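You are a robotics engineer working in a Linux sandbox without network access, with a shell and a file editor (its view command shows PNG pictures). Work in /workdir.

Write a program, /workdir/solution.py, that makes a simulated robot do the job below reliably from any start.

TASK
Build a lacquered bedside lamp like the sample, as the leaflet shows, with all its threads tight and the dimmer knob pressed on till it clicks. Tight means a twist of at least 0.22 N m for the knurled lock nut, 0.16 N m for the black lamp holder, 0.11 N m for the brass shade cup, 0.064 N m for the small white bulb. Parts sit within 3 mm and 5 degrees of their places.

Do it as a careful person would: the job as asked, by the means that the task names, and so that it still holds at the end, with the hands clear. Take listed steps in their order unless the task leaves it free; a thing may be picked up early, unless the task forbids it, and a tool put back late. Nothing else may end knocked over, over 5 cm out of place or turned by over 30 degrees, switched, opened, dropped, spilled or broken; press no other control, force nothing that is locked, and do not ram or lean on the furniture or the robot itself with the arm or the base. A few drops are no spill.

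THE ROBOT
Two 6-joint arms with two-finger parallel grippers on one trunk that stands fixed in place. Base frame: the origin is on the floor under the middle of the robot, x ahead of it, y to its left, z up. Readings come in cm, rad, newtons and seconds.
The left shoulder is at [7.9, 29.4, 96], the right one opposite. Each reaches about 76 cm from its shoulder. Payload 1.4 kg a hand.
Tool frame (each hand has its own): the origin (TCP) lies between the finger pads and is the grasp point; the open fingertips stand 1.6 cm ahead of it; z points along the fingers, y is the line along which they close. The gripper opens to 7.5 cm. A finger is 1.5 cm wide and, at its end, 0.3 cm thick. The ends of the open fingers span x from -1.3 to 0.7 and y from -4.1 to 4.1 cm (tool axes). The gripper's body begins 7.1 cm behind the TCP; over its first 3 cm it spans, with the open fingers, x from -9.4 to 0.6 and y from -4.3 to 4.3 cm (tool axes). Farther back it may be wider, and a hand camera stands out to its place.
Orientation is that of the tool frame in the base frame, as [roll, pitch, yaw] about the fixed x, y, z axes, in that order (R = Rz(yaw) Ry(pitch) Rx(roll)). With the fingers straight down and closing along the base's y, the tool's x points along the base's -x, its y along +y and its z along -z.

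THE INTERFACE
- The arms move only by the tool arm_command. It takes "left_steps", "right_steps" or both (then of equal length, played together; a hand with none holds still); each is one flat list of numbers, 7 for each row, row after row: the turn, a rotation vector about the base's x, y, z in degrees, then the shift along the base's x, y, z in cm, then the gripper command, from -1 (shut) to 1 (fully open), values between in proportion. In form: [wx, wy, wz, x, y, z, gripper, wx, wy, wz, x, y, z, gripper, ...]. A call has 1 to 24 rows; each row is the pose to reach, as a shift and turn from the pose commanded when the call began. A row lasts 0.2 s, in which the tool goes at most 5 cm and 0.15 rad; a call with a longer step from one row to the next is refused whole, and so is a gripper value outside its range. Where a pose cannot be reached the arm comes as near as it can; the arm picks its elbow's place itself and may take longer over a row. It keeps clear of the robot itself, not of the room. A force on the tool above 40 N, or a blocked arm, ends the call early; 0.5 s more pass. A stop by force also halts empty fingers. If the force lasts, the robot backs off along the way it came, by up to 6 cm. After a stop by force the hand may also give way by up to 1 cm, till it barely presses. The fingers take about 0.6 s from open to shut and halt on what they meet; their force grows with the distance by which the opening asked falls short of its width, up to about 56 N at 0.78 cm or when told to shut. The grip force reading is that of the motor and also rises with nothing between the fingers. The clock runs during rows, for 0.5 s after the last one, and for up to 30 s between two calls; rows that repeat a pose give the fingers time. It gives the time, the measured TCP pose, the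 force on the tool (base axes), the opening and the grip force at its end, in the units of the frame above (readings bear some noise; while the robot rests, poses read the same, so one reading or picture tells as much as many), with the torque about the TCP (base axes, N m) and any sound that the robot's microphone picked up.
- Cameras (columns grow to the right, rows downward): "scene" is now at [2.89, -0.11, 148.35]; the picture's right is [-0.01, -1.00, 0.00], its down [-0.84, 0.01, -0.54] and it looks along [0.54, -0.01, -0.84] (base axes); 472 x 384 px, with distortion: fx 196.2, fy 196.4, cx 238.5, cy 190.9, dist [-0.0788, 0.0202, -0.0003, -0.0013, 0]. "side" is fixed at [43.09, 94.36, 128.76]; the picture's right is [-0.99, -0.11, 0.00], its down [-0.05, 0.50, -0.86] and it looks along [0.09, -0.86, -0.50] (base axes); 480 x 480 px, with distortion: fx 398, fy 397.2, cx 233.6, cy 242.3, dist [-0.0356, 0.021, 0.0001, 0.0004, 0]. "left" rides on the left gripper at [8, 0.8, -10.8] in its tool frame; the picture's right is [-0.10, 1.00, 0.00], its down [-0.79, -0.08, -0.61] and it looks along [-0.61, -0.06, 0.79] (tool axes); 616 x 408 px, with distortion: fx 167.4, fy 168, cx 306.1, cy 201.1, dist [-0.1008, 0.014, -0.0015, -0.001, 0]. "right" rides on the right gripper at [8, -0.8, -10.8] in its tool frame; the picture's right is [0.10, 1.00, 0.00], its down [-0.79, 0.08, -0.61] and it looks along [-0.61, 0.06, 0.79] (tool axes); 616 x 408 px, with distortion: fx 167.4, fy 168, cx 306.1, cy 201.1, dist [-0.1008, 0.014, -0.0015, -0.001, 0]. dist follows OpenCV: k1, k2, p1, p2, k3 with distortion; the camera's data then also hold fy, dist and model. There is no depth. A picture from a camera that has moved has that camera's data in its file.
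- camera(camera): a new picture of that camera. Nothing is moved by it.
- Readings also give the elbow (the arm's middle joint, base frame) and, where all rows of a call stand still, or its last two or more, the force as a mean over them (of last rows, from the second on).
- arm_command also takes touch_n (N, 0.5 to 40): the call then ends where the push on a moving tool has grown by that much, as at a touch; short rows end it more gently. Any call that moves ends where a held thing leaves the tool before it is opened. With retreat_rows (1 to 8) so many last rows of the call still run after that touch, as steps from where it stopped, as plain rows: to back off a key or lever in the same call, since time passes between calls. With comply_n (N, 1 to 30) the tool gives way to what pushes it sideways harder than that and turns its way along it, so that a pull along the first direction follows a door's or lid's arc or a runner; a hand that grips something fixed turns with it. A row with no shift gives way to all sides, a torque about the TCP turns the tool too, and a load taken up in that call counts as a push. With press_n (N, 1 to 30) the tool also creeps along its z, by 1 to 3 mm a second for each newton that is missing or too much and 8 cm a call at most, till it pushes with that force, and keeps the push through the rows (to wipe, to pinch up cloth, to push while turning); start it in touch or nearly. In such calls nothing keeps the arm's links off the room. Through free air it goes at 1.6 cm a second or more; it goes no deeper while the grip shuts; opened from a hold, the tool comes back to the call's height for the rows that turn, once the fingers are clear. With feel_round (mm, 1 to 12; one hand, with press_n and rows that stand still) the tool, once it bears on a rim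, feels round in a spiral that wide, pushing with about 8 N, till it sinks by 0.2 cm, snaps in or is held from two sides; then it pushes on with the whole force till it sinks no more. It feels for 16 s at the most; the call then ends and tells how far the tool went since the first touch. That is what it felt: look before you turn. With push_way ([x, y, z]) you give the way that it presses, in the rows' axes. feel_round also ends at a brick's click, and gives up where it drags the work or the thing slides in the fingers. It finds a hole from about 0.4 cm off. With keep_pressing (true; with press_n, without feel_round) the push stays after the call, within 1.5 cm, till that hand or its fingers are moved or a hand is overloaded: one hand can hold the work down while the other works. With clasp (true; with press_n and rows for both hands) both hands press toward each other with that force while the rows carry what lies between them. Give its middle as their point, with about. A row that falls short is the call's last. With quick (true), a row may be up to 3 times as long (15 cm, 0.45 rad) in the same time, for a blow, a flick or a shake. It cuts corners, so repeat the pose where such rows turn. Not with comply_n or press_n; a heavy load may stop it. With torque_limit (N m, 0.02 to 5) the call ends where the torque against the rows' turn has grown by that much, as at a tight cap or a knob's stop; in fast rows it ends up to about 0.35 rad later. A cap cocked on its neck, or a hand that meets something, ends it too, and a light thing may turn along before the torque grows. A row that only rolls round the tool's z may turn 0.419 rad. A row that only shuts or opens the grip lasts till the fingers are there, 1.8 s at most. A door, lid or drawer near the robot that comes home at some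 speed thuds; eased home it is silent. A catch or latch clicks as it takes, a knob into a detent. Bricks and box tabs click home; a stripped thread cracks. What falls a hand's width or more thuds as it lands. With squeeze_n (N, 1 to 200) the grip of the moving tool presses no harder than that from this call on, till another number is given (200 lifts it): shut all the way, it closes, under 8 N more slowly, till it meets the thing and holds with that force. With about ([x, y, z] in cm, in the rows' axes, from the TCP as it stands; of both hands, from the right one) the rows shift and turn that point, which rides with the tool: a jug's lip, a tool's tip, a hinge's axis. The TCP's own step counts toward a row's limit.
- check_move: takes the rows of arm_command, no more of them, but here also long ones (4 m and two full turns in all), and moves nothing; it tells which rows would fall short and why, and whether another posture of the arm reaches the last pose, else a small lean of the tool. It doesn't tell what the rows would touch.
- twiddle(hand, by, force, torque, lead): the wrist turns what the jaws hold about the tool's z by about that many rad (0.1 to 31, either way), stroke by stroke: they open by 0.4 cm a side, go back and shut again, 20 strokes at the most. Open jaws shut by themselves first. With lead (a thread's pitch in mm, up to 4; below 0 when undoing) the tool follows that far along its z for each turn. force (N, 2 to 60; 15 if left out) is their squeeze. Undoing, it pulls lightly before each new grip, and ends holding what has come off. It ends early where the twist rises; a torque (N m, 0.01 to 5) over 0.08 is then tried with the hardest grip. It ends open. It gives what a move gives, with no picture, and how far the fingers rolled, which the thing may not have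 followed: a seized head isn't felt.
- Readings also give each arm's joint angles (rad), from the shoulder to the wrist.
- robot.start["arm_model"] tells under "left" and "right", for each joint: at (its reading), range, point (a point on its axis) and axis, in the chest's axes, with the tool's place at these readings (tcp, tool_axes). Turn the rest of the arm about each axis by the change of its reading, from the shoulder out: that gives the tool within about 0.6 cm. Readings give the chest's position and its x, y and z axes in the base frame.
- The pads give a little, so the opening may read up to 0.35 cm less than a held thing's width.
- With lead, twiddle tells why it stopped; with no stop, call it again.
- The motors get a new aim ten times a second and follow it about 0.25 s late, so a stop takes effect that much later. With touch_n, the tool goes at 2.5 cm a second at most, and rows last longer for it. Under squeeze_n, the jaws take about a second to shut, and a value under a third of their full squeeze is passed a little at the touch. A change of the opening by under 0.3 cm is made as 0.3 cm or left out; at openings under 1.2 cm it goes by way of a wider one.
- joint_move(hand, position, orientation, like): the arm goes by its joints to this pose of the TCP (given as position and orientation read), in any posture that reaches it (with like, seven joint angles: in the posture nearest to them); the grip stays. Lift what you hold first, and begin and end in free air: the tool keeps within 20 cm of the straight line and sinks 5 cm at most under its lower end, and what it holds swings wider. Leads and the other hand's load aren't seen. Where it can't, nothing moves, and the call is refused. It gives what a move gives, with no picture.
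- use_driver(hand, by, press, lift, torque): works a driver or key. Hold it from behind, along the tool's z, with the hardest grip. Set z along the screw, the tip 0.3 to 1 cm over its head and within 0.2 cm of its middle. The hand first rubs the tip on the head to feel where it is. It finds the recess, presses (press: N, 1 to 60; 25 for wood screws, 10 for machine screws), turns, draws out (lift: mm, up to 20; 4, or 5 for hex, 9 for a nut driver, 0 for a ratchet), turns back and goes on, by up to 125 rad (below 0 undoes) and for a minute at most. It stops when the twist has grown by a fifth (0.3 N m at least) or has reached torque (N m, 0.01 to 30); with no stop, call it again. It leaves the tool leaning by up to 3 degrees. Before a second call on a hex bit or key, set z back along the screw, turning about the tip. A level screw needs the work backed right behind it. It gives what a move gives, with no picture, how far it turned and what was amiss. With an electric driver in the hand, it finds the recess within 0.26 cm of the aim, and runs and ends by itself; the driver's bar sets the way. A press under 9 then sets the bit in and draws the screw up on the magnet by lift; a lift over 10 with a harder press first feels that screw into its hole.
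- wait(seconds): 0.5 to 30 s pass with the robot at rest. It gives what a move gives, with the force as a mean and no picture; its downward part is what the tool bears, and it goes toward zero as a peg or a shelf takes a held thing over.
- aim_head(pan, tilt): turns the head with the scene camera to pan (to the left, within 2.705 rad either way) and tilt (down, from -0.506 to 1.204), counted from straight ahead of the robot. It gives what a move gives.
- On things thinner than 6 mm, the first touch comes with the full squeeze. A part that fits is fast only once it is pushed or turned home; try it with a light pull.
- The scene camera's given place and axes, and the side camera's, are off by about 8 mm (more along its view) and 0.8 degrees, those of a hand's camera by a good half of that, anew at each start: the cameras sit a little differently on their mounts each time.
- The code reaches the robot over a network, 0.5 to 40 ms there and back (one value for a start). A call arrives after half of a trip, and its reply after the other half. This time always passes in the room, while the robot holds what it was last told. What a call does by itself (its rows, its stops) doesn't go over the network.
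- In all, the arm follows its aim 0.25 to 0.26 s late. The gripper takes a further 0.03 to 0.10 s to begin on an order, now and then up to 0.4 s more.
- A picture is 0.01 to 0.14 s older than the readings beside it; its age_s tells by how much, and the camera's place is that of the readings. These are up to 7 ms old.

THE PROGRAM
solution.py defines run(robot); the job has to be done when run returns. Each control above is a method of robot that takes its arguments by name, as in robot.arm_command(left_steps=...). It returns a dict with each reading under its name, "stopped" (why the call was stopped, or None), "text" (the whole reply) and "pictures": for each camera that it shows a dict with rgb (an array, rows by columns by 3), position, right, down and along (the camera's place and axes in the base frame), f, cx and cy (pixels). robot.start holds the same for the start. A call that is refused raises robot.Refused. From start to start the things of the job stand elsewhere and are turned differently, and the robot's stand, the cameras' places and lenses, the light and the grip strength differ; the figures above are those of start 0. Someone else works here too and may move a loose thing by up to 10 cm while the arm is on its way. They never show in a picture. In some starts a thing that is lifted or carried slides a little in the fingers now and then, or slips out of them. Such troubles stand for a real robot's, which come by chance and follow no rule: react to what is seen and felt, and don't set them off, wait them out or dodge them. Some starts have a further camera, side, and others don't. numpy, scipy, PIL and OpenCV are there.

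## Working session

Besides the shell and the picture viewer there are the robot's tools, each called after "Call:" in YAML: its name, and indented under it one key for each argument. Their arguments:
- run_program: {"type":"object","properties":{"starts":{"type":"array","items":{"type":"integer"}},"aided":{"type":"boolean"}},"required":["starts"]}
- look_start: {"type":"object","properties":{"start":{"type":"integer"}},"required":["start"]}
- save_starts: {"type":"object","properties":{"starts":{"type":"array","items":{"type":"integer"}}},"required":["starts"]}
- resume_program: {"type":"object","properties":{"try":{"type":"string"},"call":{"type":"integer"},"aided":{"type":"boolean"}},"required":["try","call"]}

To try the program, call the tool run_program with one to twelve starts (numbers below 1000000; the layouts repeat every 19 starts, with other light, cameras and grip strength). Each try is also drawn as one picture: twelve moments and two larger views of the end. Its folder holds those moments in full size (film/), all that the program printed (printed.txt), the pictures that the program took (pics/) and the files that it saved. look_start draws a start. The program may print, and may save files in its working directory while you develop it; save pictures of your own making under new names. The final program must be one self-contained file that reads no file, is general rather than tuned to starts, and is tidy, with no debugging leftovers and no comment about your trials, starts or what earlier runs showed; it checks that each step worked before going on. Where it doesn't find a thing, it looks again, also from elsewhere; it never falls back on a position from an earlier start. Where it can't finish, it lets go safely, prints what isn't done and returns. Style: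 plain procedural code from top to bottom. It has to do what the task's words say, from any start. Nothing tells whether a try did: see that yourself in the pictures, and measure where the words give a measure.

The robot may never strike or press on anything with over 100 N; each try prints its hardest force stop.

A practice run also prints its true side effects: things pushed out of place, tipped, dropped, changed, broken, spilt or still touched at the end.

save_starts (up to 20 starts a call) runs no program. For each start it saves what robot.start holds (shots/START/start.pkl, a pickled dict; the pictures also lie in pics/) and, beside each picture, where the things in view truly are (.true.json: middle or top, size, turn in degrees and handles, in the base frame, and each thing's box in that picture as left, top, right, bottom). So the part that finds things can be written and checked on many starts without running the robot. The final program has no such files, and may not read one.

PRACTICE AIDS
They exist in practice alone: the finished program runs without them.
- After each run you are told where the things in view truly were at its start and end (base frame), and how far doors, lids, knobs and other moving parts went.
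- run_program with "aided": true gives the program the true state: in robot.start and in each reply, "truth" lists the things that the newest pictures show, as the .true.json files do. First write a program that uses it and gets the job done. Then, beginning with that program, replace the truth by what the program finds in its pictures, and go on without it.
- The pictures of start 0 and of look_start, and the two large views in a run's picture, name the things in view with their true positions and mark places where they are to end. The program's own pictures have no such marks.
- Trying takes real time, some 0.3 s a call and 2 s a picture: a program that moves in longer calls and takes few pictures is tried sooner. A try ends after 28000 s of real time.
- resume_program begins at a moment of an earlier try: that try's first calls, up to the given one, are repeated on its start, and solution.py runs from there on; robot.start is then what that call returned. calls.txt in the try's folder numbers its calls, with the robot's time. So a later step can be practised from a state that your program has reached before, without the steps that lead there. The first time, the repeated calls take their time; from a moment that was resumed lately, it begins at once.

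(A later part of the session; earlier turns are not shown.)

```bash
cd /workdir && cat src/40_moves.py
```

```text
# ---------------------------------------------------------------- moving the arms

class Trouble(Exception):
    """A step has not gone as it should."""


def send(hand, commands, **options):
    """Plays a list of motor commands."""
    arm = ARM[hand]
    rows, last = [], arm["command"]
    for q in commands:
        before, after = chain(hand, last)[0], chain(hand, q)[0]
        count = int(max(np.linalg.norm(after[:3, 3] - before[:3, 3]) / 4.6,
                        np.linalg.norm(turn_of(after[:3, :3] @ before[:3, :3].T)) / 0.14)) + 1
        rows += list(np.linspace(last, q, count + 1)[1:])
        last = q
    for batch in np.array_split(rows, (len(rows) + 23) // 24):
        origin, steps = chain(hand, arm["command"])[0], []
        for q in batch:
            pose = chain(hand, q)[0]
            steps += [*np.degrees(turn_of(pose[:3, :3] @ origin[:3, :3].T)), *(pose[:3, 3] - origin[:3, 3]), arm["grip"]]
        reply = STATE["robot"].arm_command(**{hand + "_steps": [float(value) for value in steps]}, **options)
        read(reply)
        arm["command"] = batch[-1]
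        if reply["stopped"] or "out of reach" in reply["text"]:
            for each in HANDS if reply["stopped"] else [hand]:
                hold_still(each)
            raise Trouble(reply["stopped"] or f"the {hand} arm fell short of its place")


def hold_still(hand):
    """After a call that ended early: sees to it that the commanded pose is the one that the arm is in."""
    arm, reply = ARM[hand], STATE["reply"]
    arm["command"], arm["adrift"] = arm["motor"], True
    with contextlib.suppress(STATE["robot"].Refused):
        read(STATE["robot"].joint_move(hand=hand, position=list(reply[hand + "_position"]),
                                       orientation=list(reply[hand + "_orientation"]), like=list(reply[hand + "_joint angles"])))
        arm["adrift"] = False


def lead(hand, step):
    """By how much the commands have to lead the joints for them to move that way against their friction."""
    forward, backward = ARM[hand]["friction"]
    return np.where(step > 0, forward, -backward)


def follow(hand, path, rest=1, **options):
    """Sets the jaws as they are wanted, then takes the arm along a list of motor angles."""
    arm = ARM[hand]
    last, commands = arm["motor"], [arm["command"]]
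    for q in path:
        moving = np.abs(q - last) > 0.0008
        commands.append(np.where(moving, q + lead(hand, q - last), commands[-1]))
        last = np.where(moving, q, last)
    send(hand, commands + commands[-1:] * rest, **options)


def eased(count):
    return (1 - np.cos(np.arange(1, count + 1) * np.pi / count)) / 2


def row_count(before, after, pace):
    distance, angle = np.linalg.norm(after[:3, 3] - before[:3, 3]), np.linalg.norm(turn_of(after[:3, :3] @ before[:3, :3].T))
    return int(max(distance / 2.8, angle / 0.08) / pace) + 3


def sweep(hand, a, b):
    """A smooth path from one posture to another."""
    count = max(row_count(chain(hand, a)[0], chain(hand, b)[0], 1.0), int(np.abs(b - a).max() / 0.08) + 3)
    return a + eased(count)[:, None] * (b - a)


def trace(hand, poses, **options):
    """Takes the tool through a list of frames."""
    path = [ARM[hand]["motor"]]
    for pose in poses:
        path.append(reach(hand, pose, path[-1], 0.025))
        if path[-1] is None:
            raise Trouble(f"the {hand} arm cannot reach along its way")
    follow(hand, path[1:], **options)


def glide(hand, goal, pace=0.5):
    """Takes the tool to a frame along a straight line."""
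    start = tool_now(hand)
    shift, twist = goal[:3, 3] - start[:3, 3], turn_of(goal[:3, :3] @ start[:3, :3].T)
    trace(hand, [frame(start[:3, 3] + share * shift, turn(share * twist) @ start[:3, :3])
                 for share in eased(row_count(start, goal, pace))])


def relax(hand):
    """Commands the posture that the arm is in, so that friction holds it and it does not creep."""
    send(hand, [ARM[hand]["motor"]])


def settle(hand, point, goal, across, upright, tries=14):
    """Brings a point that rides with the tool near enough to the goal, with as few joints as will do.

    Joints jump when they break loose, so for a small step a joint backs off and comes again. Friction holds the others."""
    arm, scale = ARM[hand], 1 / np.array([across, across, upright])
    for _ in range(tries):
        place = apply(tool_now(hand), point)
        error = (goal - place) * scale
        log("    settle", goal - place, (arm["command"] - arm["motor"]) * 1000, level=2)  #D
        if max(np.hypot(*error[:2]), abs(error[2])) < 1:
            return True
        _, axes, points = chain(hand, arm["motor"])
        levers = np.cross(axes, place - points) * scale
        for joints in ([3], [4], [3, 4], [1], [1, 3], [1, 4], [1, 3, 4]):
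            step = np.zeros(6)
            step[joints] = np.linalg.lstsq(levers[joints].T, error, rcond=None)[0]
            if np.linalg.norm(error - step @ levers) < 0.7:
                break
        moving, small = step != 0, (step != 0) & (np.abs(step) < 0.5 * FRICTION)
        way, target = np.where(small, 1, np.sign(step)), arm["motor"] + step
        command = target + moving * lead(hand, way)
        back = np.where(small, target + 1.9 * lead(hand, -way), arm["motor"])
        send(hand, [back, back] * int(small.any()) + [(back + 3 * command) / 4, command, command])
        lag = np.clip(way * (command - arm["motor"]), 0.5 * FRICTION, 1.8 * FRICTION)
        for k in joints:
            arm["friction"][int(way[k] < 0), k] += 0.3 * (lag[k] - arm["friction"][int(way[k] < 0), k])
    return False


def sink(hand, depth):
    """Lowers the tool by the shoulder alone, which bears only lightly on whatever is in the way."""
    arm = ARM[hand]
    tool, axes, points = chain(hand, arm["motor"])
    step = -depth / np.cross(axes[1], tool[:3, 3] - points[1])[2] * np.eye(6)[1]
    command = arm["motor"] + lead(hand, step) * np.eye(6)[1]
    send(hand, [command + share * step for share in (0, 0.4, 0.8, 1, 1)])


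def wiggle(hand, size):
    """Circles the wrist's commands, so that a thing that bears lightly on a rim slides about on it."""
    arm = ARM[hand]
    middle = arm["command"] + [0, 0, 0, 0.012, 0, 0]
    circle = [middle + size * min(1, 0.4 + angle / 8) * np.array([0, 0, 0, 0.045 * np.sin(angle), 0.033 * np.cos(angle), 0])
              for angle in np.arange(0, 13, np.pi / 3)]
    send(hand, circle + [arm["command"]])


def grip_for(width):
    return float(np.clip(width / 3.75 - 1, -1, 1))


def set_jaws(hand, width, **options):
    """Opens or shuts the fingers to a width."""
    arm = ARM[hand]
    if np.abs(arm["command"] - arm["motor"]).max() > 0.005:
        relax(hand)
    arm["grip"] = grip_for(width)
    send(hand, [arm["command"]] * 2, **options)


# ---------------------------------------------------------------- keeping clear

def spread(corners, count):
    """Points along all lines between the corners."""
    a, b = np.triu_indices(len(corners), 1)
    return np.vstack([corners, *np.linspace(corners[a], corners[b], count + 2)[1:-1]])


def hand_points(hand, width):
    """Points all over a hand and what it holds, in the tool frame."""
    pieces = [spread(piece, 4) for piece in fingers(width)] + [spread(piece, 2) for piece in BODY]
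    for thing in placed_things():
        if thing["on"] == hand:
            pieces += [apply(pose_of(thing), cloud[::4]) for cloud in clouds(thing["kind"])]
    return np.vstack(pieces)


def obstacles(leave_out=()):
    """Everything that stands on the table, as upright cylinders: x, y, radius, and the heights of top and bottom."""
    result = list(STATE.get("clutter", []))
    for thing in placed_things():
        if thing["on"] not in HANDS and thing["name"] not in leave_out:
            for cloud in clouds(thing["kind"]):
                points = apply(room_pose(thing)[0], cloud)
                middle = points[:, :2].mean(0)
                result.append([*middle, np.linalg.norm(points[:, :2] - middle, axis=1).max(), points[:, 2].max(), TABLE])
    return np.array(result).reshape(-1, 5)


def arm_cylinders(hand):
    """Upright cylinders that hold an arm."""
    tool, _, joints = chain(hand, ARM[hand]["motor"] + value(hand + " offset"), stand_of(hand))
    places = np.vstack([apply(tool, [[0, 0, 0], [-2, 0, -4], [-4.5, 0, -8], [8.9, 0, -12]]), joints[4:], np.linspace(joints[1], joints[3], 8),
                        np.linspace(joints[2], joints[3], 5)])
    radii = np.r_[4, 5, 5.5, 2.5, np.full(len(places) - 4, 5.0)]
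    return np.c_[places[:, :2], radii, places[:, 2] + radii, places[:, 2] - radii]


def other(hand):
    return HANDS[hand == "left"]


def clearance(hand, q, points, cylinders, floor=TABLE):
    """How far an arm in this posture keeps from the cylinders and the table."""
    tool, _, joints = chain(hand, q + value(hand + " offset"), stand_of(hand))
    spine = np.vstack([np.linspace(joints[k], joints[k + 1], count) for k, count in ((2, 8), (3, 3), (4, 3))])
    places = np.vstack([apply(tool, points), spine])
    thickness = np.r_[np.zeros(len(points)), np.full(len(spine), 4.5)]
    beside = np.hypot(places[:, :1] - cylinders[:, 0], places[:, 1:2] - cylinders[:, 1]) - cylinders[:, 2]
    beyond = np.maximum(places[:, 2:] - cylinders[:, 3], cylinders[:, 4] - places[:, 2:])
    gaps = np.minimum(np.maximum(beside, beyond).min(1, initial=99), places[:, 2] - floor)
    offsets = places[:len(points)] - joints[0]
    return min((gaps - thickness).min(), np.maximum(np.hypot(*offsets.T[:2]) - 15, offsets[:, 2] - 3).min())


def find_way(hand, goal, room):
    """Postures from the present one to the goal with a clear way between them, or None."""
    arm, cylinders = ARM[hand], np.vstack([obstacles(), arm_cylinders(other(hand))])
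    start, points = arm["motor"], hand_points(hand, max(arm["width"], 3.75 * (arm["grip"] + 1)))
    ends = [(chain(hand, q)[0][:3, 3], clearance(hand, q, points, cylinders) - 0.3) for q in (start, goal)]

    def is_clear(a, b):
        for q in np.linspace(a, b, int(np.abs(b - a).max() / 0.035) + 3)[1:-1]:
            place = chain(hand, q)[0][:3, 3]
            if clearance(hand, q, points, cylinders) < min(room, *(gap + 0.2 * np.linalg.norm(place - end) for end, gap in ends)):
                return False
        return True

    if is_clear(start, goal):
        return [start, goal]
    chance, (low, high) = np.random.default_rng(0), arm["range"].T
    scatter = chance.uniform(0.1, 0.7, (600, 1)) * chance.normal(size=(600, 6)) * [0.5, 1, 1, 0.7, 0.3, 0.1]
    vias = np.clip(start + chance.uniform(size=(600, 1)) * (goal - start) + scatter, low + [0.1, 0.1, 0.5, 0.1, 0.5, 0.1], high - 0.1)
    for via in sorted(vias, key=lambda q: np.linalg.norm(q - start) + np.linalg.norm(q - goal)):
        if chain(hand, via)[0][0, 3] > 20 and clearance(hand, via, points, cylinders) > room and is_clear(via, goal) and is_clear(start, via):
            log("    via", chain(hand, via)[0][:3, 3], level=2)  #D
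            return [start, via, goal]
    return None


def arms_gap(hand, goal):
    return clearance(hand, goal, hand_points(hand, 7.5), arm_cylinders(other(hand)), 0)


def travel(hand, goal, room=3.0):
    """Takes an arm to a posture along a clear way; for the working arm the other one makes room."""
    if goal is None:
        raise Trouble(f"the {hand} arm cannot reach its place")
    way = find_way(hand, goal, room) if arms_gap(hand, goal) > 1 else None
    if way is None and hand == STATE["busy"]:
        park(other(hand))
    way = way or find_way(hand, goal, room) or find_way(hand, goal, 1.0)
    if way is None:
        raise Trouble(f"the {hand} arm finds no clear way")
    follow(hand, [q for a, b in zip(way, way[1:]) for q in sweep(hand, a, b)])
    if ARM[hand].get("adrift"):
        hold_still(hand)


def shoulder_bearing(hand, point):
    """The heading from an arm's shoulder to a point, in degrees."""
    offset = point[:2] - apply(ARM[hand]["chest"], ARM[hand]["point"][0])[:2]
    return np.degrees(np.arctan2(offset[1], offset[0]))


def within_reach(hand, goal):
    return np.linalg.norm(apply(goal, [-4, 0, -13]) - apply(ARM[hand]["chest"], ARM[hand]["point"][1])) < 62


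def posture_for(hand, goal):
    """Motor angles for a tool frame with the elbow up, or None."""
    return reach(hand, goal, np.array([-np.radians(shoulder_bearing(hand, goal[:3, 3])), 0.9, 1.3, 0.5, 1.57, 0]))


def side_pose(hand, x, y, z, tilt, heading):
    """A tool frame as given for the left hand, mirrored for the right one."""
    side = 1 if hand == "left" else -1
    return hand_pose([x, y * side, z], tilt, heading * side)


def parking_posture(hand):
    return posture_for(hand, side_pose(hand, 22, 42, 99, 10, -15))


def is_parked(hand):
    return np.abs(parking_posture(hand) - ARM[hand]["motor"]).max() < 0.15


def park(hand):
    if not is_parked(hand):
        travel(hand, parking_posture(hand))
```

```bash
cd /workdir && sed -n 1,320p src/50_job.py
```

```text
# ---------------------------------------------------------------- looking

VIEWS = [(36, 40, 97, 5, 5), (46, 36, 97, 20, -15), (46, 20, 98, 40, 15), (42, 9, 97, 20, -10), (33, 14, 97, 0, -45),
         (46, 28, 99, 45, -40), (22, 42, 99, 10, -15)]


def photograph(camera):
    return develop(STATE["robot"].camera(camera=camera)["pictures"][camera], camera)


def look(*cameras, reaches=(4, 2.5, 1.5)):
    """Takes pictures and fits the belief to them."""
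    forget_wobbles()
    pictures = [photograph(camera) for camera in cameras]
    adjust(pictures, reaches)
    keep_pictures(pictures)  #D
    return pictures


def survey():
    """Looks over the whole table with all cameras."""
    for hand in HANDS:
        park(hand)
    forget_wobbles()
    pictures = [photograph("scene")]
    for hand in HANDS:
        ARM[hand]["grip"] = 1.0
        for view in VIEWS:
            goal = posture_for(hand, side_pose(hand, *view))
            if goal is not None and clearance(hand, goal, hand_points(hand, 7.5), obstacles()) > 2.5:
                travel(hand, goal)
                pictures.append(photograph(hand))
    (second_sight if STATE["calibrated"] else first_sight)(pictures)
    keep_pictures(pictures[:1], pictures)  #D


def level_way(heading):
    return np.array([np.cos(np.radians(heading)), np.sin(np.radians(heading)), 0])


def raised(pose, height):
    return frame(height * UP) @ pose


def on_lamp(height, offset=0):
    """A point at a height over the foot of the lamp's base, on its axis or offset from that."""
    return apply(room_pose(first("base"))[0], height * UP + offset)


def watch(hand, point):
    """Brings a hand to where its camera sees both a point and the lamp's base, from its own side."""
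    for back, swing in ((10, 15), (12, 15), (14, 0), (18, 0)):
        heading = shoulder_bearing(hand, point) + (swing if hand == "right" else -swing)
        goal = posture_for(hand, hand_pose(point - back * level_way(heading) + 1.5 * UP, 40, heading))
        if goal is not None and arms_gap(hand, goal) > 1.5:
            log("    watch", back, swing, arms_gap(hand, goal), level=2)  #D
            break
    if goal is None or np.abs(goal - ARM[hand]["motor"]).max() > 0.08:
        ARM[hand]["grip"] = 1.0
        travel(hand, goal)
        relax(hand)


def find_lamp_again(hand):
    """Looks at the lamp after work that may have shifted it."""
    watch(hand, on_lamp(15))
    loosen(first("base")["name"], [0.3, 0.3, 0, 0, 0, 0])
    pictures = look(hand, reaches=(9, 6, 4, 2.5, 1.5))
    log("  lamp", on_lamp(0), pictures[0]["match"], level=1)  #D
    if fit_of(pictures, first("base")) < 0.4:
        raise Trouble("the lamp is not where it was")


# ---------------------------------------------------------------- picking up and setting down

# For each kind: the width between the fingers, and the height over its foot of its waist, where the fingers take it.
GRIPS = {"cone": (5.6, 0.35), "disc": (4.7, 0.42), "red bead": (4.0, 0.9), "green bead": (4.0, 0.9), "blue bead": (4.0, 0.9),
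         "spacer": (2.5, 0.4), "vase": (5.3, 1.2), "neck": (3.6, 0.4), "nut": (2.9, 0.43), "holder": (3.0, 0.8),
         "cup": (5.6, 0.8), "bulb": (2.65, 3.6), "shade": (4.9, 3.9), "crown": (5.5, 1.0), "knob": (1.9, 0.6)}


def wrapped(angle):
    return (angle + 180) % 360 - 180


def grip_pose(waist, tilt, heading, floor=TABLE):
    """The tool frame in which the fingertips reach a little past a thing's waist, but keep above the floor."""
    corner, middle = (0.7 if tilt > 0 else -0.5), 0.1 + 0.6 * np.tanh(tilt / 20)
    height = max(waist[2] - 0.6, floor + 0.13) + (corner - middle) * np.sin(np.radians(tilt))
    ahead = np.interp(tilt, [-30, 0, 45, 65], [-0.1, 0, 0.1, 0.45]) * level_way(heading)
    return hand_pose([*(waist + ahead)[:2], height], tilt, heading) @ frame([-middle, 0, -1.6])


def waist_of(thing):
    return apply(room_pose(thing)[0], GRIPS[thing["kind"]][1] * UP)


def held_frame(thing, tool):
    """A thing's frame in the tool's, once the jaws have shut on it and brought it square between them."""
    held, waist = np.linalg.inv(tool) @ room_pose(thing)[0], GRIPS[thing["kind"]][1] * UP
    middle, axis = apply(held, waist) * [1, 0, 1], held[:3, 2] * [1, 0, 1]
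    axis /= np.linalg.norm(axis)
    return frame(middle, np.c_[np.cross([0, 1, 0], axis), [0, 1, 0], axis]) @ frame(-waist)


def lean_of(held):
    """The tilt of the tool at which a thing, held in that frame of the tool's, is upright."""
    return np.degrees(np.arctan2(-held[0, 2], -held[2, 2]))


def upright_pose(held, foot, heading):
    """The tool frame that holds a thing upright with its foot there."""
    rotation = hand_pose([0, 0, 0], lean_of(held), heading)[:3, :3]
    rotation = turn(np.cross(rotation @ held[:3, 2], UP)) @ rotation
    return frame(foot - rotation @ held[:3, 3], rotation)


def is_lying(thing):
    return abs(room_pose(thing)[0][2, 2]) < 0.9


def axis_heading(pose):
    return np.degrees(np.arctan2(pose[1, 2], pose[0, 2]))


def grip_options(thing):
    """All ways in which a hand can take a thing from the table: cost, hand, tilt and heading."""
    pose, waist, cylinders, options = room_pose(thing)[0], waist_of(thing), obstacles([thing["name"]]), []
    for hand in HANDS:
        points, bearing = hand_points(hand, min(GRIPS[thing["kind"]][0] + 1.8, 7.5)), shoulder_bearing(hand, waist)
        headings = [(0, bearing + swing) for swing in range(-75, 76, 15)]
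        if is_lying(thing):
            skews = (0, -20, 20, -40, 40) if thing["kind"] == "bulb" else (0,)
            headings = [(abs(skew) / 10, axis_heading(pose) + side + skew) for side in (0, 180) for skew in skews]
        for extra, heading in headings:
            for tilt in range(20 if pose[2, 2] > 0.9 else -28, 70, 4):
                tool = grip_pose(waist, tilt, heading)
                gap = apply(tool, np.vstack(BODY))[:, 2].min() - TABLE
                low = posture_for(hand, tool) if gap > 0.25 and within_reach(hand, tool) else None
                high = reach(hand, raised(tool, 4), low)
                if high is not None:
                    gap = min(gap, clearance(hand, low, points, cylinders, 0))
                    cost = abs(wrapped(heading - bearing)) / 40 + 4 * max(0, 1.2 - gap) + 5 * max(0, 0.8 - high[2])
                    if gap > 0.25:
                        options.append((cost + extra + 0.3 * (hand != STATE["busy"]), hand, tilt, heading))
    return options


def plan_grip(thing, options, place, liked):
    """The option with which a thing can best be stood upright in a place, at about the liked tilt; None if none will do."""
    plans = []
    for cost, hand, tilt, heading in options:
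        held = held_frame(thing, grip_pose(waist_of(thing), tilt, heading))
        lean = lean_of(held)
        there = posture_for(hand, upright_pose(held, place, shoulder_bearing(hand, place))) if liked - 28 < lean < 96 else None
        if there is not None:
            plans.append((cost + abs(lean - liked) / 10 + 5 * max(0, 0.8 - there[2]), hand, tilt, heading))
    log("  plan", thing["name"], min(plans, default=None))  #D
    return min(plans)[1:] if plans and min(plans)[0] < 5 else None


def come_down(hand, goal):
    """Brings the tool from just above onto a point near the table, along the shoulder's arc."""
    tool, axes, points = chain(hand, ARM[hand]["motor"])
    arc = np.cross(axes[1], tool[:3, 3] - points[1])
    settle(hand, np.zeros(3), goal + 0.7 * arc / arc[2], 0.2, 0.3)
    return settle(hand, np.zeros(3), goal, 0.17, 0.15)


def check_place(hand, thing):
    """Looks at a thing from close by, to see that it is still there and just where."""
    if thing["kind"] == "bulb":
        near = waist_of(thing)
        lose(thing)
        pose = find_bulb(look(hand), near)
        log("  bulb", STATE["bulb score"], near, pose is not None and (apply(pose, 3.6 * UP), axis_heading(pose)))  #D
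        if pose is None:
            raise Trouble("the bulb is not where it was")
        put(thing, pose, [0] * 6)
        return
    loosen(thing["name"], [0.1, 0.1, 0, 0, 0, 0])
    pictures = look(hand)
    log("  hover", pictures[0]["match"].get(thing["name"]), value(thing["name"])[:2], shows_colour(pictures, thing))  #D
    if fit_of(pictures, thing) < 0.25 or shows_colour(pictures, thing) < 0.25:
        raise Trouble(f"the {thing['kind']} is not where it was")


def pick(thing, hand, tilt, heading):
    """Takes a thing from the table."""
    width, pose = GRIPS[thing["kind"]][0], room_pose(thing)[0]
    STATE["busy"], ARM[hand]["grip"] = hand, grip_for(width + 1.8)
    above = points_of(thing, pose)[:, 2].max() - waist_of(thing)[2] + 3
    travel(hand, posture_for(hand, raised(grip_pose(waist_of(thing), tilt, heading), above)))
    check_place(hand, thing)
    if is_lying(thing):
        heading += np.clip(wrapped(axis_heading(room_pose(thing)[0]) - axis_heading(pose)), -20, 20)
    glide(hand, raised(grip_pose(waist_of(thing), tilt, heading), 0.7))
    picture, = look(hand)
    log("  low", picture["match"].get(thing["name"]), value(thing["name"])[:2])  #D
    left = come_down(hand, grip_pose(waist_of(thing), tilt, heading)[:3, 3])
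    set_jaws(hand, 0, squeeze_n=25 if thing["kind"] in ("bulb", "shade") else 40)
    held = held_frame(thing, tool_now(hand))
    log("  gripped", left, ARM[hand]["width"], STATE["reply"][hand + "_gripper_force"], held[:3, 3], held[:3, 2])  #D
    if abs(ARM[hand]["width"] - width - 0.05) > 0.45:
        raise Trouble(f"the fingers did not shut on the {thing['kind']}")
    put(thing, held, [0.2, 0.15, 0.2, 0.04, 0.03, 0.04] if is_lying(thing) else [0.1, 0.05, 0.1, 0.005, 0.01, 0.005], hand)
    glide(hand, raised(tool_now(hand), 4))
    picture, = look(hand)
    log("  lifted", picture["match"].get(thing["name"]), ARM[hand]["width"], value(thing["name"]))  #D


def free_spots(thing, hand):
    """Places on the table with room around them and handy for that hand, the best first."""
    cylinders, shoulder = obstacles([thing["name"]]), apply(ARM[hand]["chest"], ARM[hand]["point"][0])
    spots = np.array([[x, y, TABLE] for x in range(36, 55, 3) for y in range(-42, 43, 3)])
    gaps = (np.linalg.norm(spots[:, None, :2] - cylinders[:, :2], axis=2) - cylinders[:, 2]).min(1)
    costs = np.abs(np.linalg.norm((spots - shoulder)[:, :2], axis=1) - 39) / 4 - np.minimum(gaps, 9)
    return [spots[k] for k in np.argsort(costs) if gaps[k] > radius_of(thing["kind"]) + 2][:8]


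def setting_pose(thing, held, spot, tilt, heading):
    """The tool frame in which a held thing is over a spot and it or the hand all but touches the table, and the thing's height."""
    tool = hand_pose([0, 0, 0], tilt, heading)
    lowest = points_of(thing, tool @ held)[:, 2].min()
    rise = max(0.1 - lowest, 0.1 - apply(tool, FINGER)[:, 2].min(), 0.7 - apply(tool, np.vstack(BODY))[:, 2].min())
    tool[:3, 3] = spot + rise * UP - apply(tool @ held, GRIPS[thing["kind"]][1] * UP) * [1, 1, 0]
    return tool, lowest + rise


def plan_shift(thing, options):
    """How to take a thing and set it down so that it is handier: the option for the grip, and the tool's frame at the end."""
    plans, cylinders = [], obstacles([thing["name"]])
    nearer = min(HANDS, key=lambda hand: abs(shoulder_bearing(hand, on_lamp(0))))
    for cost, hand, tilt, heading in options:
        held = held_frame(thing, grip_pose(waist_of(thing), tilt, heading))
        for swing in range(-90, 91, 30):
            if thing["kind"] == "bulb":
                ends = [(abs(wrapped(swing + 180 * (lean_of(held) < tilt))) / 30 + abs(tilt) / 20, tilt)]
            else:
                ends = [(abs(lean_of(held) - end) / 8, end) for end in {tilt, *range(-64, 84, 8)}]
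            for left, end in ends:
                drop = setting_pose(thing, held, np.zeros(3), end, 0)[1]
                plans.append((cost + left + drop + abs(swing) / 60, hand, tilt, heading, end, swing, held))
    spots = {hand: free_spots(thing, hand if is_lying(thing) else nearer) for hand in HANDS}
    for _, hand, tilt, heading, end, swing, held in sorted(plans, key=lambda plan: plan[0])[:300]:
        for spot in spots[hand]:
            tool = setting_pose(thing, held, spot, end, shoulder_bearing(hand, spot) + swing)[0]
            low = posture_for(hand, tool) if within_reach(hand, tool) else None
            if reach(hand, raised(tool, 4), low) is not None and clearance(hand, low, hand_points(hand, 7.5), cylinders, 0) > 1:
                log("  shift", thing["name"], hand, tilt, heading, "->", spot, end, swing, "lean", lean_of(held))  #D
                return (hand, tilt, heading), tool
    raise Trouble(f"no hand can take the {thing['kind']}")


def let_go(hand, thing, pose, on, sigma):
    """Opens the fingers on a thing that then has that frame."""
    set_jaws(hand, min(GRIPS[thing["kind"]][0] + 1.4, 7.5))
    put(thing, pose, sigma, on)


def set_down(hand, thing, tool):
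    """Sets a held thing down on the table."""
    travel(hand, posture_for(hand, raised(tool, 4)))
    glide(hand, raised(tool, 0.7))
    come_down(hand, tool[:3, 3])
    let_go(hand, thing, room_pose(thing)[0], "table", [0.2, 0.2, 0.1, 0, 0, 0])
    glide(hand, raised(tool, 4))


def fetch(thing, place, liked=42):
    """Gets a thing into a hand that can stand it upright in a place, by way of the table if need be; gives that hand."""
    for _ in range(5):
        if thing["anchor"] is None:
            raise Trouble(f"the {thing['kind']} is not to be seen")
        options = grip_options(thing)
        plan = plan_grip(thing, options, place, liked)
        if plan:
            pick(thing, *plan)
            return plan[0]
        plan, tool = plan_shift(thing, options)
        pick(thing, *plan)
        set_down(plan[0], thing, tool)
        check_place(plan[0], thing)
    raise Trouble(f"no hand gets a good hold of the {thing['kind']}")


# ---------------------------------------------------------------- putting on

# Heights over the foot of the lamp's base.
ROD_TOP, HOLDER_TOP = 19.5, 22.2
THICKNESS = {"cone": 1.8, "disc": 0.9, "green bead": 1.8, "red bead": 1.8, "blue bead": 1.8, "spacer": 0.8, "vase": 3.2, "neck": 1.4}


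def heading_of(hand):
    across = tool_now(hand)[:3, 1]
    return np.degrees(np.arctan2(-across[0], across[1]))


def lamp_top():
    """The height of all that is built so far."""
    return max([ROD_TOP] + [pose_of(thing)[2, 3] + height_of(thing["kind"]) for thing in THINGS if thing["on"] == "base"])


def carry_over(hand, thing):
    """Carries the held thing to above the lamp."""
    travel(hand, posture_for(hand, upright_pose(pose_of(thing), on_lamp(lamp_top() + 2), shoulder_bearing(hand, on_lamp(0)))))


def line_up(hand, thing, rim, offset):
    """Brings the held thing upright to just above a rim, given as a function, by the pictures of both hands."""
    for _ in range(4):
        pose = room_pose(thing)[0]
        if np.linalg.norm(rim() + 0.7 * UP - pose[:3, 3]) > 0.9 or pose[2, 2] < np.cos(0.035):
            glide(hand, upright_pose(pose_of(thing), rim() + 0.7 * UP, heading_of(hand)))
        watch(other(hand), np.r_[rim()[:2], np.clip(rim()[2], TABLE + 8, TABLE + 23)])
        relax(hand)
        loosen(thing["name"], [0.05, 0.03, 0.05, 0, 0.003, 0])
        loosen(first("base")["name"], [0.03, 0.03, 0, 0, 0, 0])
```

```bash
cd /workdir && sed -n 320,600p src/50_job.py
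```

```text
        loosen(first("base")["name"], [0.03, 0.03, 0, 0, 0, 0])
        pictures = look(*HANDS)
        pose, goal = room_pose(thing)[0], rim() + 0.7 * UP + offset
        miss = np.linalg.norm((goal - pose[:3, 3])[:2])
        log("  over", *[p["match"].get(t["name"]) for p in pictures for t in (thing, first("base"))], value(thing["name"]), rim(), miss, pose[:2, 2])  #D
        if pose[2, 2] > np.cos(0.045) and settle(hand, pose_of(thing)[:3, 3], goal, 0.05, 0.35) and miss < 0.4:
            return


def set_over(hand, thing, rim, depth):
    """Lines the held thing up and lowers it till its foot is that deep under the rim; tries round about if it is held up."""
    for attempt in range(9):
        line_up(hand, thing, rim, 0.09 * np.sqrt(attempt) * level_way(137.5 * attempt))
        if DEV.get('probe'): log("   truth", true(thing["kind"].split()[-1]), true("holder"))  #D
        sink(hand, room_pose(thing)[0][2, 3] - rim()[2] + depth + 0.5)
        for size in (0.8, 1.0, None):
            sunk = rim() - room_pose(thing)[0][:3, 3]
            log("  sunk", sunk, (ARM[hand]["command"] - ARM[hand]["motor"])[1] * 1000, probe(thing))  #D
            if sunk[2] > depth * (1 - 0.05 * attempt) and np.hypot(*sunk[:2]) < 0.6:
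                if DEV.get("wiggle") and size == 0.8: wiggle(hand, 0.8); wiggle(hand, 1.0)  #D
                return
            if size:
                wiggle(hand, size)
        sink(hand, -0.7 - sunk[2])
    raise Trouble(f"the {thing['kind']} does not go into its place")


def press_lightly(hand, thing, foot):
    """Lowers the held thing, with next to no force, to where it comes to rest at about the height of that point."""
    for _ in range(DEV.get('sinks', 1)):
        sink(hand, min(room_pose(thing)[0][2, 3] - foot[2] + 0.4, 1.0))
        log("  rest", foot - room_pose(thing)[0][:3, 3], (ARM[hand]["command"] - ARM[hand]["motor"])[1] * 1000, probe(thing))  #D
        if (ARM[hand]["command"] - ARM[hand]["motor"])[1] > 0.028: break  #D


def back_off(hand):
    glide(hand, tool_now(hand) @ frame([0, 0, -6]))


def check_placed(hand, thing):
    loosen(first("base")["name"], [0.05, 0.05, 0, 0, 0, 0])
    picture, = look(hand)
    log("  placed", picture["match"].get(thing["name"]), value(thing["name"])[:3], on_lamp(0), shows_colour([picture], thing), true(thing["kind"].split()[-1]))  #D


def slip_on(thing):
    """Slips a part over the rod and lets it go as near to its place as the fingers allow."""
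    level = 2.5 + sum(THICKNESS[each["kind"]] for each in THINGS if each["on"] == "base")
    hand = fetch(thing, on_lamp(ROD_TOP + 2))
    carry_over(hand, thing)
    set_over(hand, thing, lambda: on_lamp(ROD_TOP), 0.33)
    lowest = max(level + 0.15, ROD_TOP + 1.5 - 7.1 / max(-tool_now(hand)[2, 2], 0.6))
    glide(hand, raised(tool_now(hand), on_lamp(lowest)[2] - room_pose(thing)[0][2, 3]), 0.35)
    let_go(hand, thing, frame(level * UP), "base", [0.04, 0.04, 0.15, 0, 0, 0])
    back_off(hand)
    check_placed(other(hand), thing)


def set_in(thing, rim, level, liked):
    """Sets the shade or the crown into the rim under it."""
    hand = fetch(thing, on_lamp(lamp_top() + 2), liked)
    carry_over(hand, thing)
    set_over(hand, thing, lambda: on_lamp(rim), min(0.6 * (rim - level), 0.4))
    press_lightly(hand, thing, on_lamp(level))
    level = room_pose(thing)[0][2, 3] - TABLE  #D
    let_go(hand, thing, frame(level * UP), "base", [0.06, 0.06, 0.15, 0.01, 0.01, 0])
    back_off(hand)
    check_placed(other(hand), thing)


# ---------------------------------------------------------------- threads

# For each kind: the rim that it goes over or into, the height of its foot where it meets its thread, the thread's turns and pitch,
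# the twist that makes it tight, and the squeezes for running it down and for tightening it.
THREADS = {"nut": (ROD_TOP, 18.58, 6, 0.15, 0.22, 15, 45), "holder": (ROD_TOP, 19.2, 3, 0.15, 0.16, 12, 40),
           "cup": (HOLDER_TOP, 19.7, 1.5, 0.15, 0.11, 7, 22), "bulb": (HOLDER_TOP, 20.5, 1.5, 0.15, 0.064, 8, 22)}


def ramp(angle, pace):
    """The angles, row by row, of a turn that starts and ends gently."""
    count = int(abs(angle) / pace) + 3
    speeds = np.minimum(np.minimum(np.arange(1, count + 1) / 2, np.arange(count, 0, -1) / 3), 1)
    return angle * np.cumsum(speeds) / speeds.sum()


def start_thread(hand, thing):
    """Sets the held thing on its thread and gives it a first turn, till it holds against a light pull."""
    rim, start = THREADS[thing["kind"]][:2]
    for _ in range(4):
        set_over(hand, thing, lambda: on_lamp(rim), min(rim - start - 0.05, 0.35))
        press_lightly(hand, thing, on_lamp(start))
        park(other(hand))
        tool, axis = raised(tool_now(hand), -0.5), on_lamp(0)
        trace(hand, [turn_about(axis, np.radians(angle) * UP) @ tool for angle in ramp(-36, 3)])
        height = tool_now(hand)[2, 3]
        log("  turned", on_lamp(rim) - room_pose(thing)[0][:3, 3], probe(thing))  #D
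        sink(hand, -1.7)
        log("  pulled", tool_now(hand)[2, 3] - height, probe(thing))  #D
        if tool_now(hand)[2, 3] - height < 0.75:
            relax(hand)
            return
        glide(hand, raised(tool_now(hand), on_lamp(rim + 1)[2] - room_pose(thing)[0][2, 3]))
        glide(hand, upright_pose(pose_of(thing), on_lamp(rim + 1), shoulder_bearing(hand, axis)))
    raise Trouble(f"the {thing['kind']} does not take its thread")


def turning_pose(hand, thing, angle):
    """The tool frame for turning a thing on the lamp, at an angle from the shoulder's bearing."""
    return grip_pose(waist_of(thing), 68, shoulder_bearing(hand, on_lamp(0)) + angle, room_pose(thing)[0][2, 3])


def swing(hand, thing, angles, squeeze=None):
    """Takes the hand round the lamp through those angles: open, or turning the thing with that squeeze."""
    ARM[hand]["grip"] = -1.0 if squeeze else grip_for(GRIPS[thing["kind"]][0] + 1.4)
    poses = [frame(STATE["miss"]) @ turning_pose(hand, thing, angle) for angle in angles]
    trace(hand, poses, **({"squeeze_n": squeeze} if squeeze else {}))


def swing_back(hand, thing, angle):
    """Swings the open hand to where a stroke begins, and learns by how much it misses that place."""
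    now = heading_of(hand) - shoulder_bearing(hand, on_lamp(0))
    swing(hand, thing, now + ramp(angle - now, 7.8))
    STATE["miss"] = np.clip(STATE["miss"] + 0.6 * (turning_pose(hand, thing, angle) - tool_now(hand))[:3, 3], -0.4, 0.4)


def twist_on_lamp(hand):
    """The torque about the lamp's axis that the arm's motors give, joint friction included."""
    reply = STATE["reply"]
    return reply[hand + "_wrist_torque"][2] + np.cross(tool_now(hand)[:3, 3] - on_lamp(0), reply[hand + "_force"])[2] / 100


def advance(thing, angle):
    """Notes that a thing has been screwed down by that angle."""
    _, start, turns, pitch = THREADS[thing["kind"]][:4]
    thing["anchor"] = frame(max(thing["anchor"][2, 3] - pitch * angle / 360, start - turns * pitch) * UP)
    follow_truth(thing)  #D


def run_down(hand, thing):
    """Screws a thing down in long strokes to a little short of its seat, with a grip that would slip there."""
    _, start, turns, pitch, _, squeeze, _ = THREADS[thing["kind"]]
    while (left := (thing["anchor"][2, 3] - start) / pitch * 360 + turns * 360 - 50) > 20:
        swing_back(hand, thing, 54)
        swing(hand, thing, 54 + ramp(-min(left, 108), 7.8), squeeze)
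        log("   stroke", STATE["reply"]["t"], left, STATE["miss"], ARM[hand]["width"], twist_on_lamp(hand), probe(thing) if thing["kind"] in ("cup", "bulb") else "")  #D
        advance(thing, min(left, 108))


def tighten(hand, thing):
    """Turns a thing on in small steps till the twist, less what the same steps take with open fingers, is amply enough."""
    need, _, squeeze = THREADS[thing["kind"]][4:]
    angles, friction = np.arange(28, -37, -8), []
    swing_back(hand, thing, 36)
    for angle in angles:
        swing(hand, thing, [angle + 4, angle])
        friction.append(twist_on_lamp(hand))
    log("   free", np.array(friction))  #D
    friction = np.polyfit(angles, friction, 2)
    for _ in range(DEV.get('windows', 10)):
        swing_back(hand, thing, 36)
        angle, twists = 36, [0, 0]
        while angle > -34:
            step = 8 if twists[-1] < 0.045 else 3 if twists[-1] < 1.1 * need + 0.07 else 1
            swing(hand, thing, [angle - step / 2, angle - step], squeeze)
            angle -= step
            twists.append(twist_on_lamp(hand) - np.polyval(friction, angle))
            if min(twists[-2:]) > 1.1 * need + 0.07:
                log("   tight", angle, np.array(twists), probe(thing), level=0)  #D
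                overload(hand, thing, angle, friction)  #D
                return
        log("   window", np.array(twists), probe(thing))  #D
        advance(thing, 72)
    raise Trouble(f"the {thing['kind']} does not get tight")


def screw_on(thing):
    rim, start, turns, pitch = THREADS[thing["kind"]][:4]
    hand = fetch(thing, on_lamp(rim + 2), 75 if thing["kind"] == "bulb" else 44)
    carry_over(hand, thing)
    start_thread(hand, thing)
    let_go(hand, thing, frame(start * UP), "base", [0.03, 0.03, 0.08, 0, 0, 0])
    advance(thing, 36)
    STATE["miss"] = np.zeros(3)
    glide(hand, turning_pose(hand, thing, heading_of(hand) - shoulder_bearing(hand, on_lamp(0))))
    run_down(hand, thing)
    tighten(hand, thing)
    let_go(hand, thing, frame((start - turns * pitch) * UP), "base", [0.03, 0.03, 0.08, 0, 0, 0])
    follow_truth(thing)  #D
    back_off(hand)
    find_lamp_again(hand)


# ---------------------------------------------------------------- the knob

STIFFNESS = np.array([80, 80, 80, 10, 10, 10])


def look_for_pin():
    """Finds the knob's pin on the base from several sides."""
    pictures, front = [], on_lamp(2.5, np.array([-4.6, 0, 0]))
    forget_wobbles()
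    for hand in HANDS:
        STATE["busy"], ARM[hand]["grip"] = hand, 1.0
        for back, rise, tilt, swing in ((6, 7, 30, 0), (7, 3, 40, 15)):
            heading = shoulder_bearing(hand, front) + (swing if hand == "left" else -swing)
            goal = posture_for(hand, hand_pose(front - back * level_way(heading) + rise * UP, tilt, heading))
            if goal is not None and clearance(hand, goal, hand_points(hand, 7.5), obstacles()) > 0.5:
                travel(hand, goal)
                pictures.append(photograph(hand))
    adjust(pictures)
    pose = find_pin(pictures)
    if pose is None:
        raise Trouble("the knob's pin is not to be seen")
    THINGS[:] = [thing for thing in THINGS if thing["kind"] != "pin"] + [dict(name="pin", kind="pin")]
    put(first("pin"), pose, [0.05, 0.1, 0.03, 0, 0, 0], "base")
    adjust(pictures, (2, 1.5))
    keep_pictures(pictures[-1:], pictures)  #D
    log("  pin", pose_of(first("pin"))[:3, 3], [p["match"].get("pin") for p in pictures])  #D


def pin_top():
    return apply(room_pose(first("pin"))[0], height_of("pin") * UP)


def knob_heading(hand):
    """The heading in which a hand comes at the pin: toward the lamp's axis, a little from its own side."""
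    inward = on_lamp(0) - pin_top()
    return np.degrees(np.arctan2(inward[1], inward[0])) + (-10 if hand == "left" else 10)


def press_down(hand, point):
    """Presses straight down with a point of the tool, harder and harder, till something clicks. Tells whether it did."""
    arm = ARM[hand]
    tool, axes, points = chain(hand, arm["motor"])
    per_newton = -np.cross(axes, apply(tool, point) - points)[:, 2] / 100 / STIFFNESS
    start, clicked = arm["motor"], False
    for force in range(4, 37, 3):
        send(hand, [start + share * per_newton for share in (force - 1.5, force, force)])
        clicked = "click" in STATE["reply"]["text"]
        log("   press", force, STATE["reply"][hand + "_force"], (arm["motor"] - start) * 1000, apply(tool_now(hand), point), probe(first("knob")))  #D
        if clicked:
            break
    send(hand, [start + share * per_newton for share in np.linspace(force, 0, 5)])
    return clicked


def fit_knob(knob):
    """Sets the knob on its pin and presses it home with the tips of the shut fingers."""
    look_for_pin()
    hand = fetch(knob, pin_top() + 2 * UP, 50)
    above = upright_pose(pose_of(knob), pin_top() + 1.5 * UP, knob_heading(hand))
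    travel(hand, posture_for(hand, frame(2 * UP - 4 * level_way(knob_heading(hand))) @ above))
    glide(hand, above)
    set_over(hand, knob, pin_top, 0.2)
    press_lightly(hand, knob, pin_top() - 0.3 * UP)
    let_go(hand, knob, raised(pose_of(first("pin")), 0.3), "base", [0.03, 0.03, 0.15, 0, 0, 0])
    glide(hand, raised(tool_now(hand), 2))
    check_placed(other(hand), knob)
    corner, top = np.array([0.7, 0, 1.6]), apply(room_pose(knob)[0], height_of("knob") * UP)
    set_jaws(hand, 0, squeeze_n=20)
    glide(hand, hand_pose(top + 0.6 * UP, 52, knob_heading(hand)) @ frame(-corner))
    settle(hand, corner, top + 0.5 * UP, 0.15, 0.3)
    sink(hand, 0.9)
    clicked = press_down(hand, corner)
    glide(hand, frame(2 * UP - 4 * level_way(knob_heading(hand))) @ tool_now(hand))
    check_placed(other(hand), knob)
    if not clicked:
        raise Trouble("the knob does not click")
```

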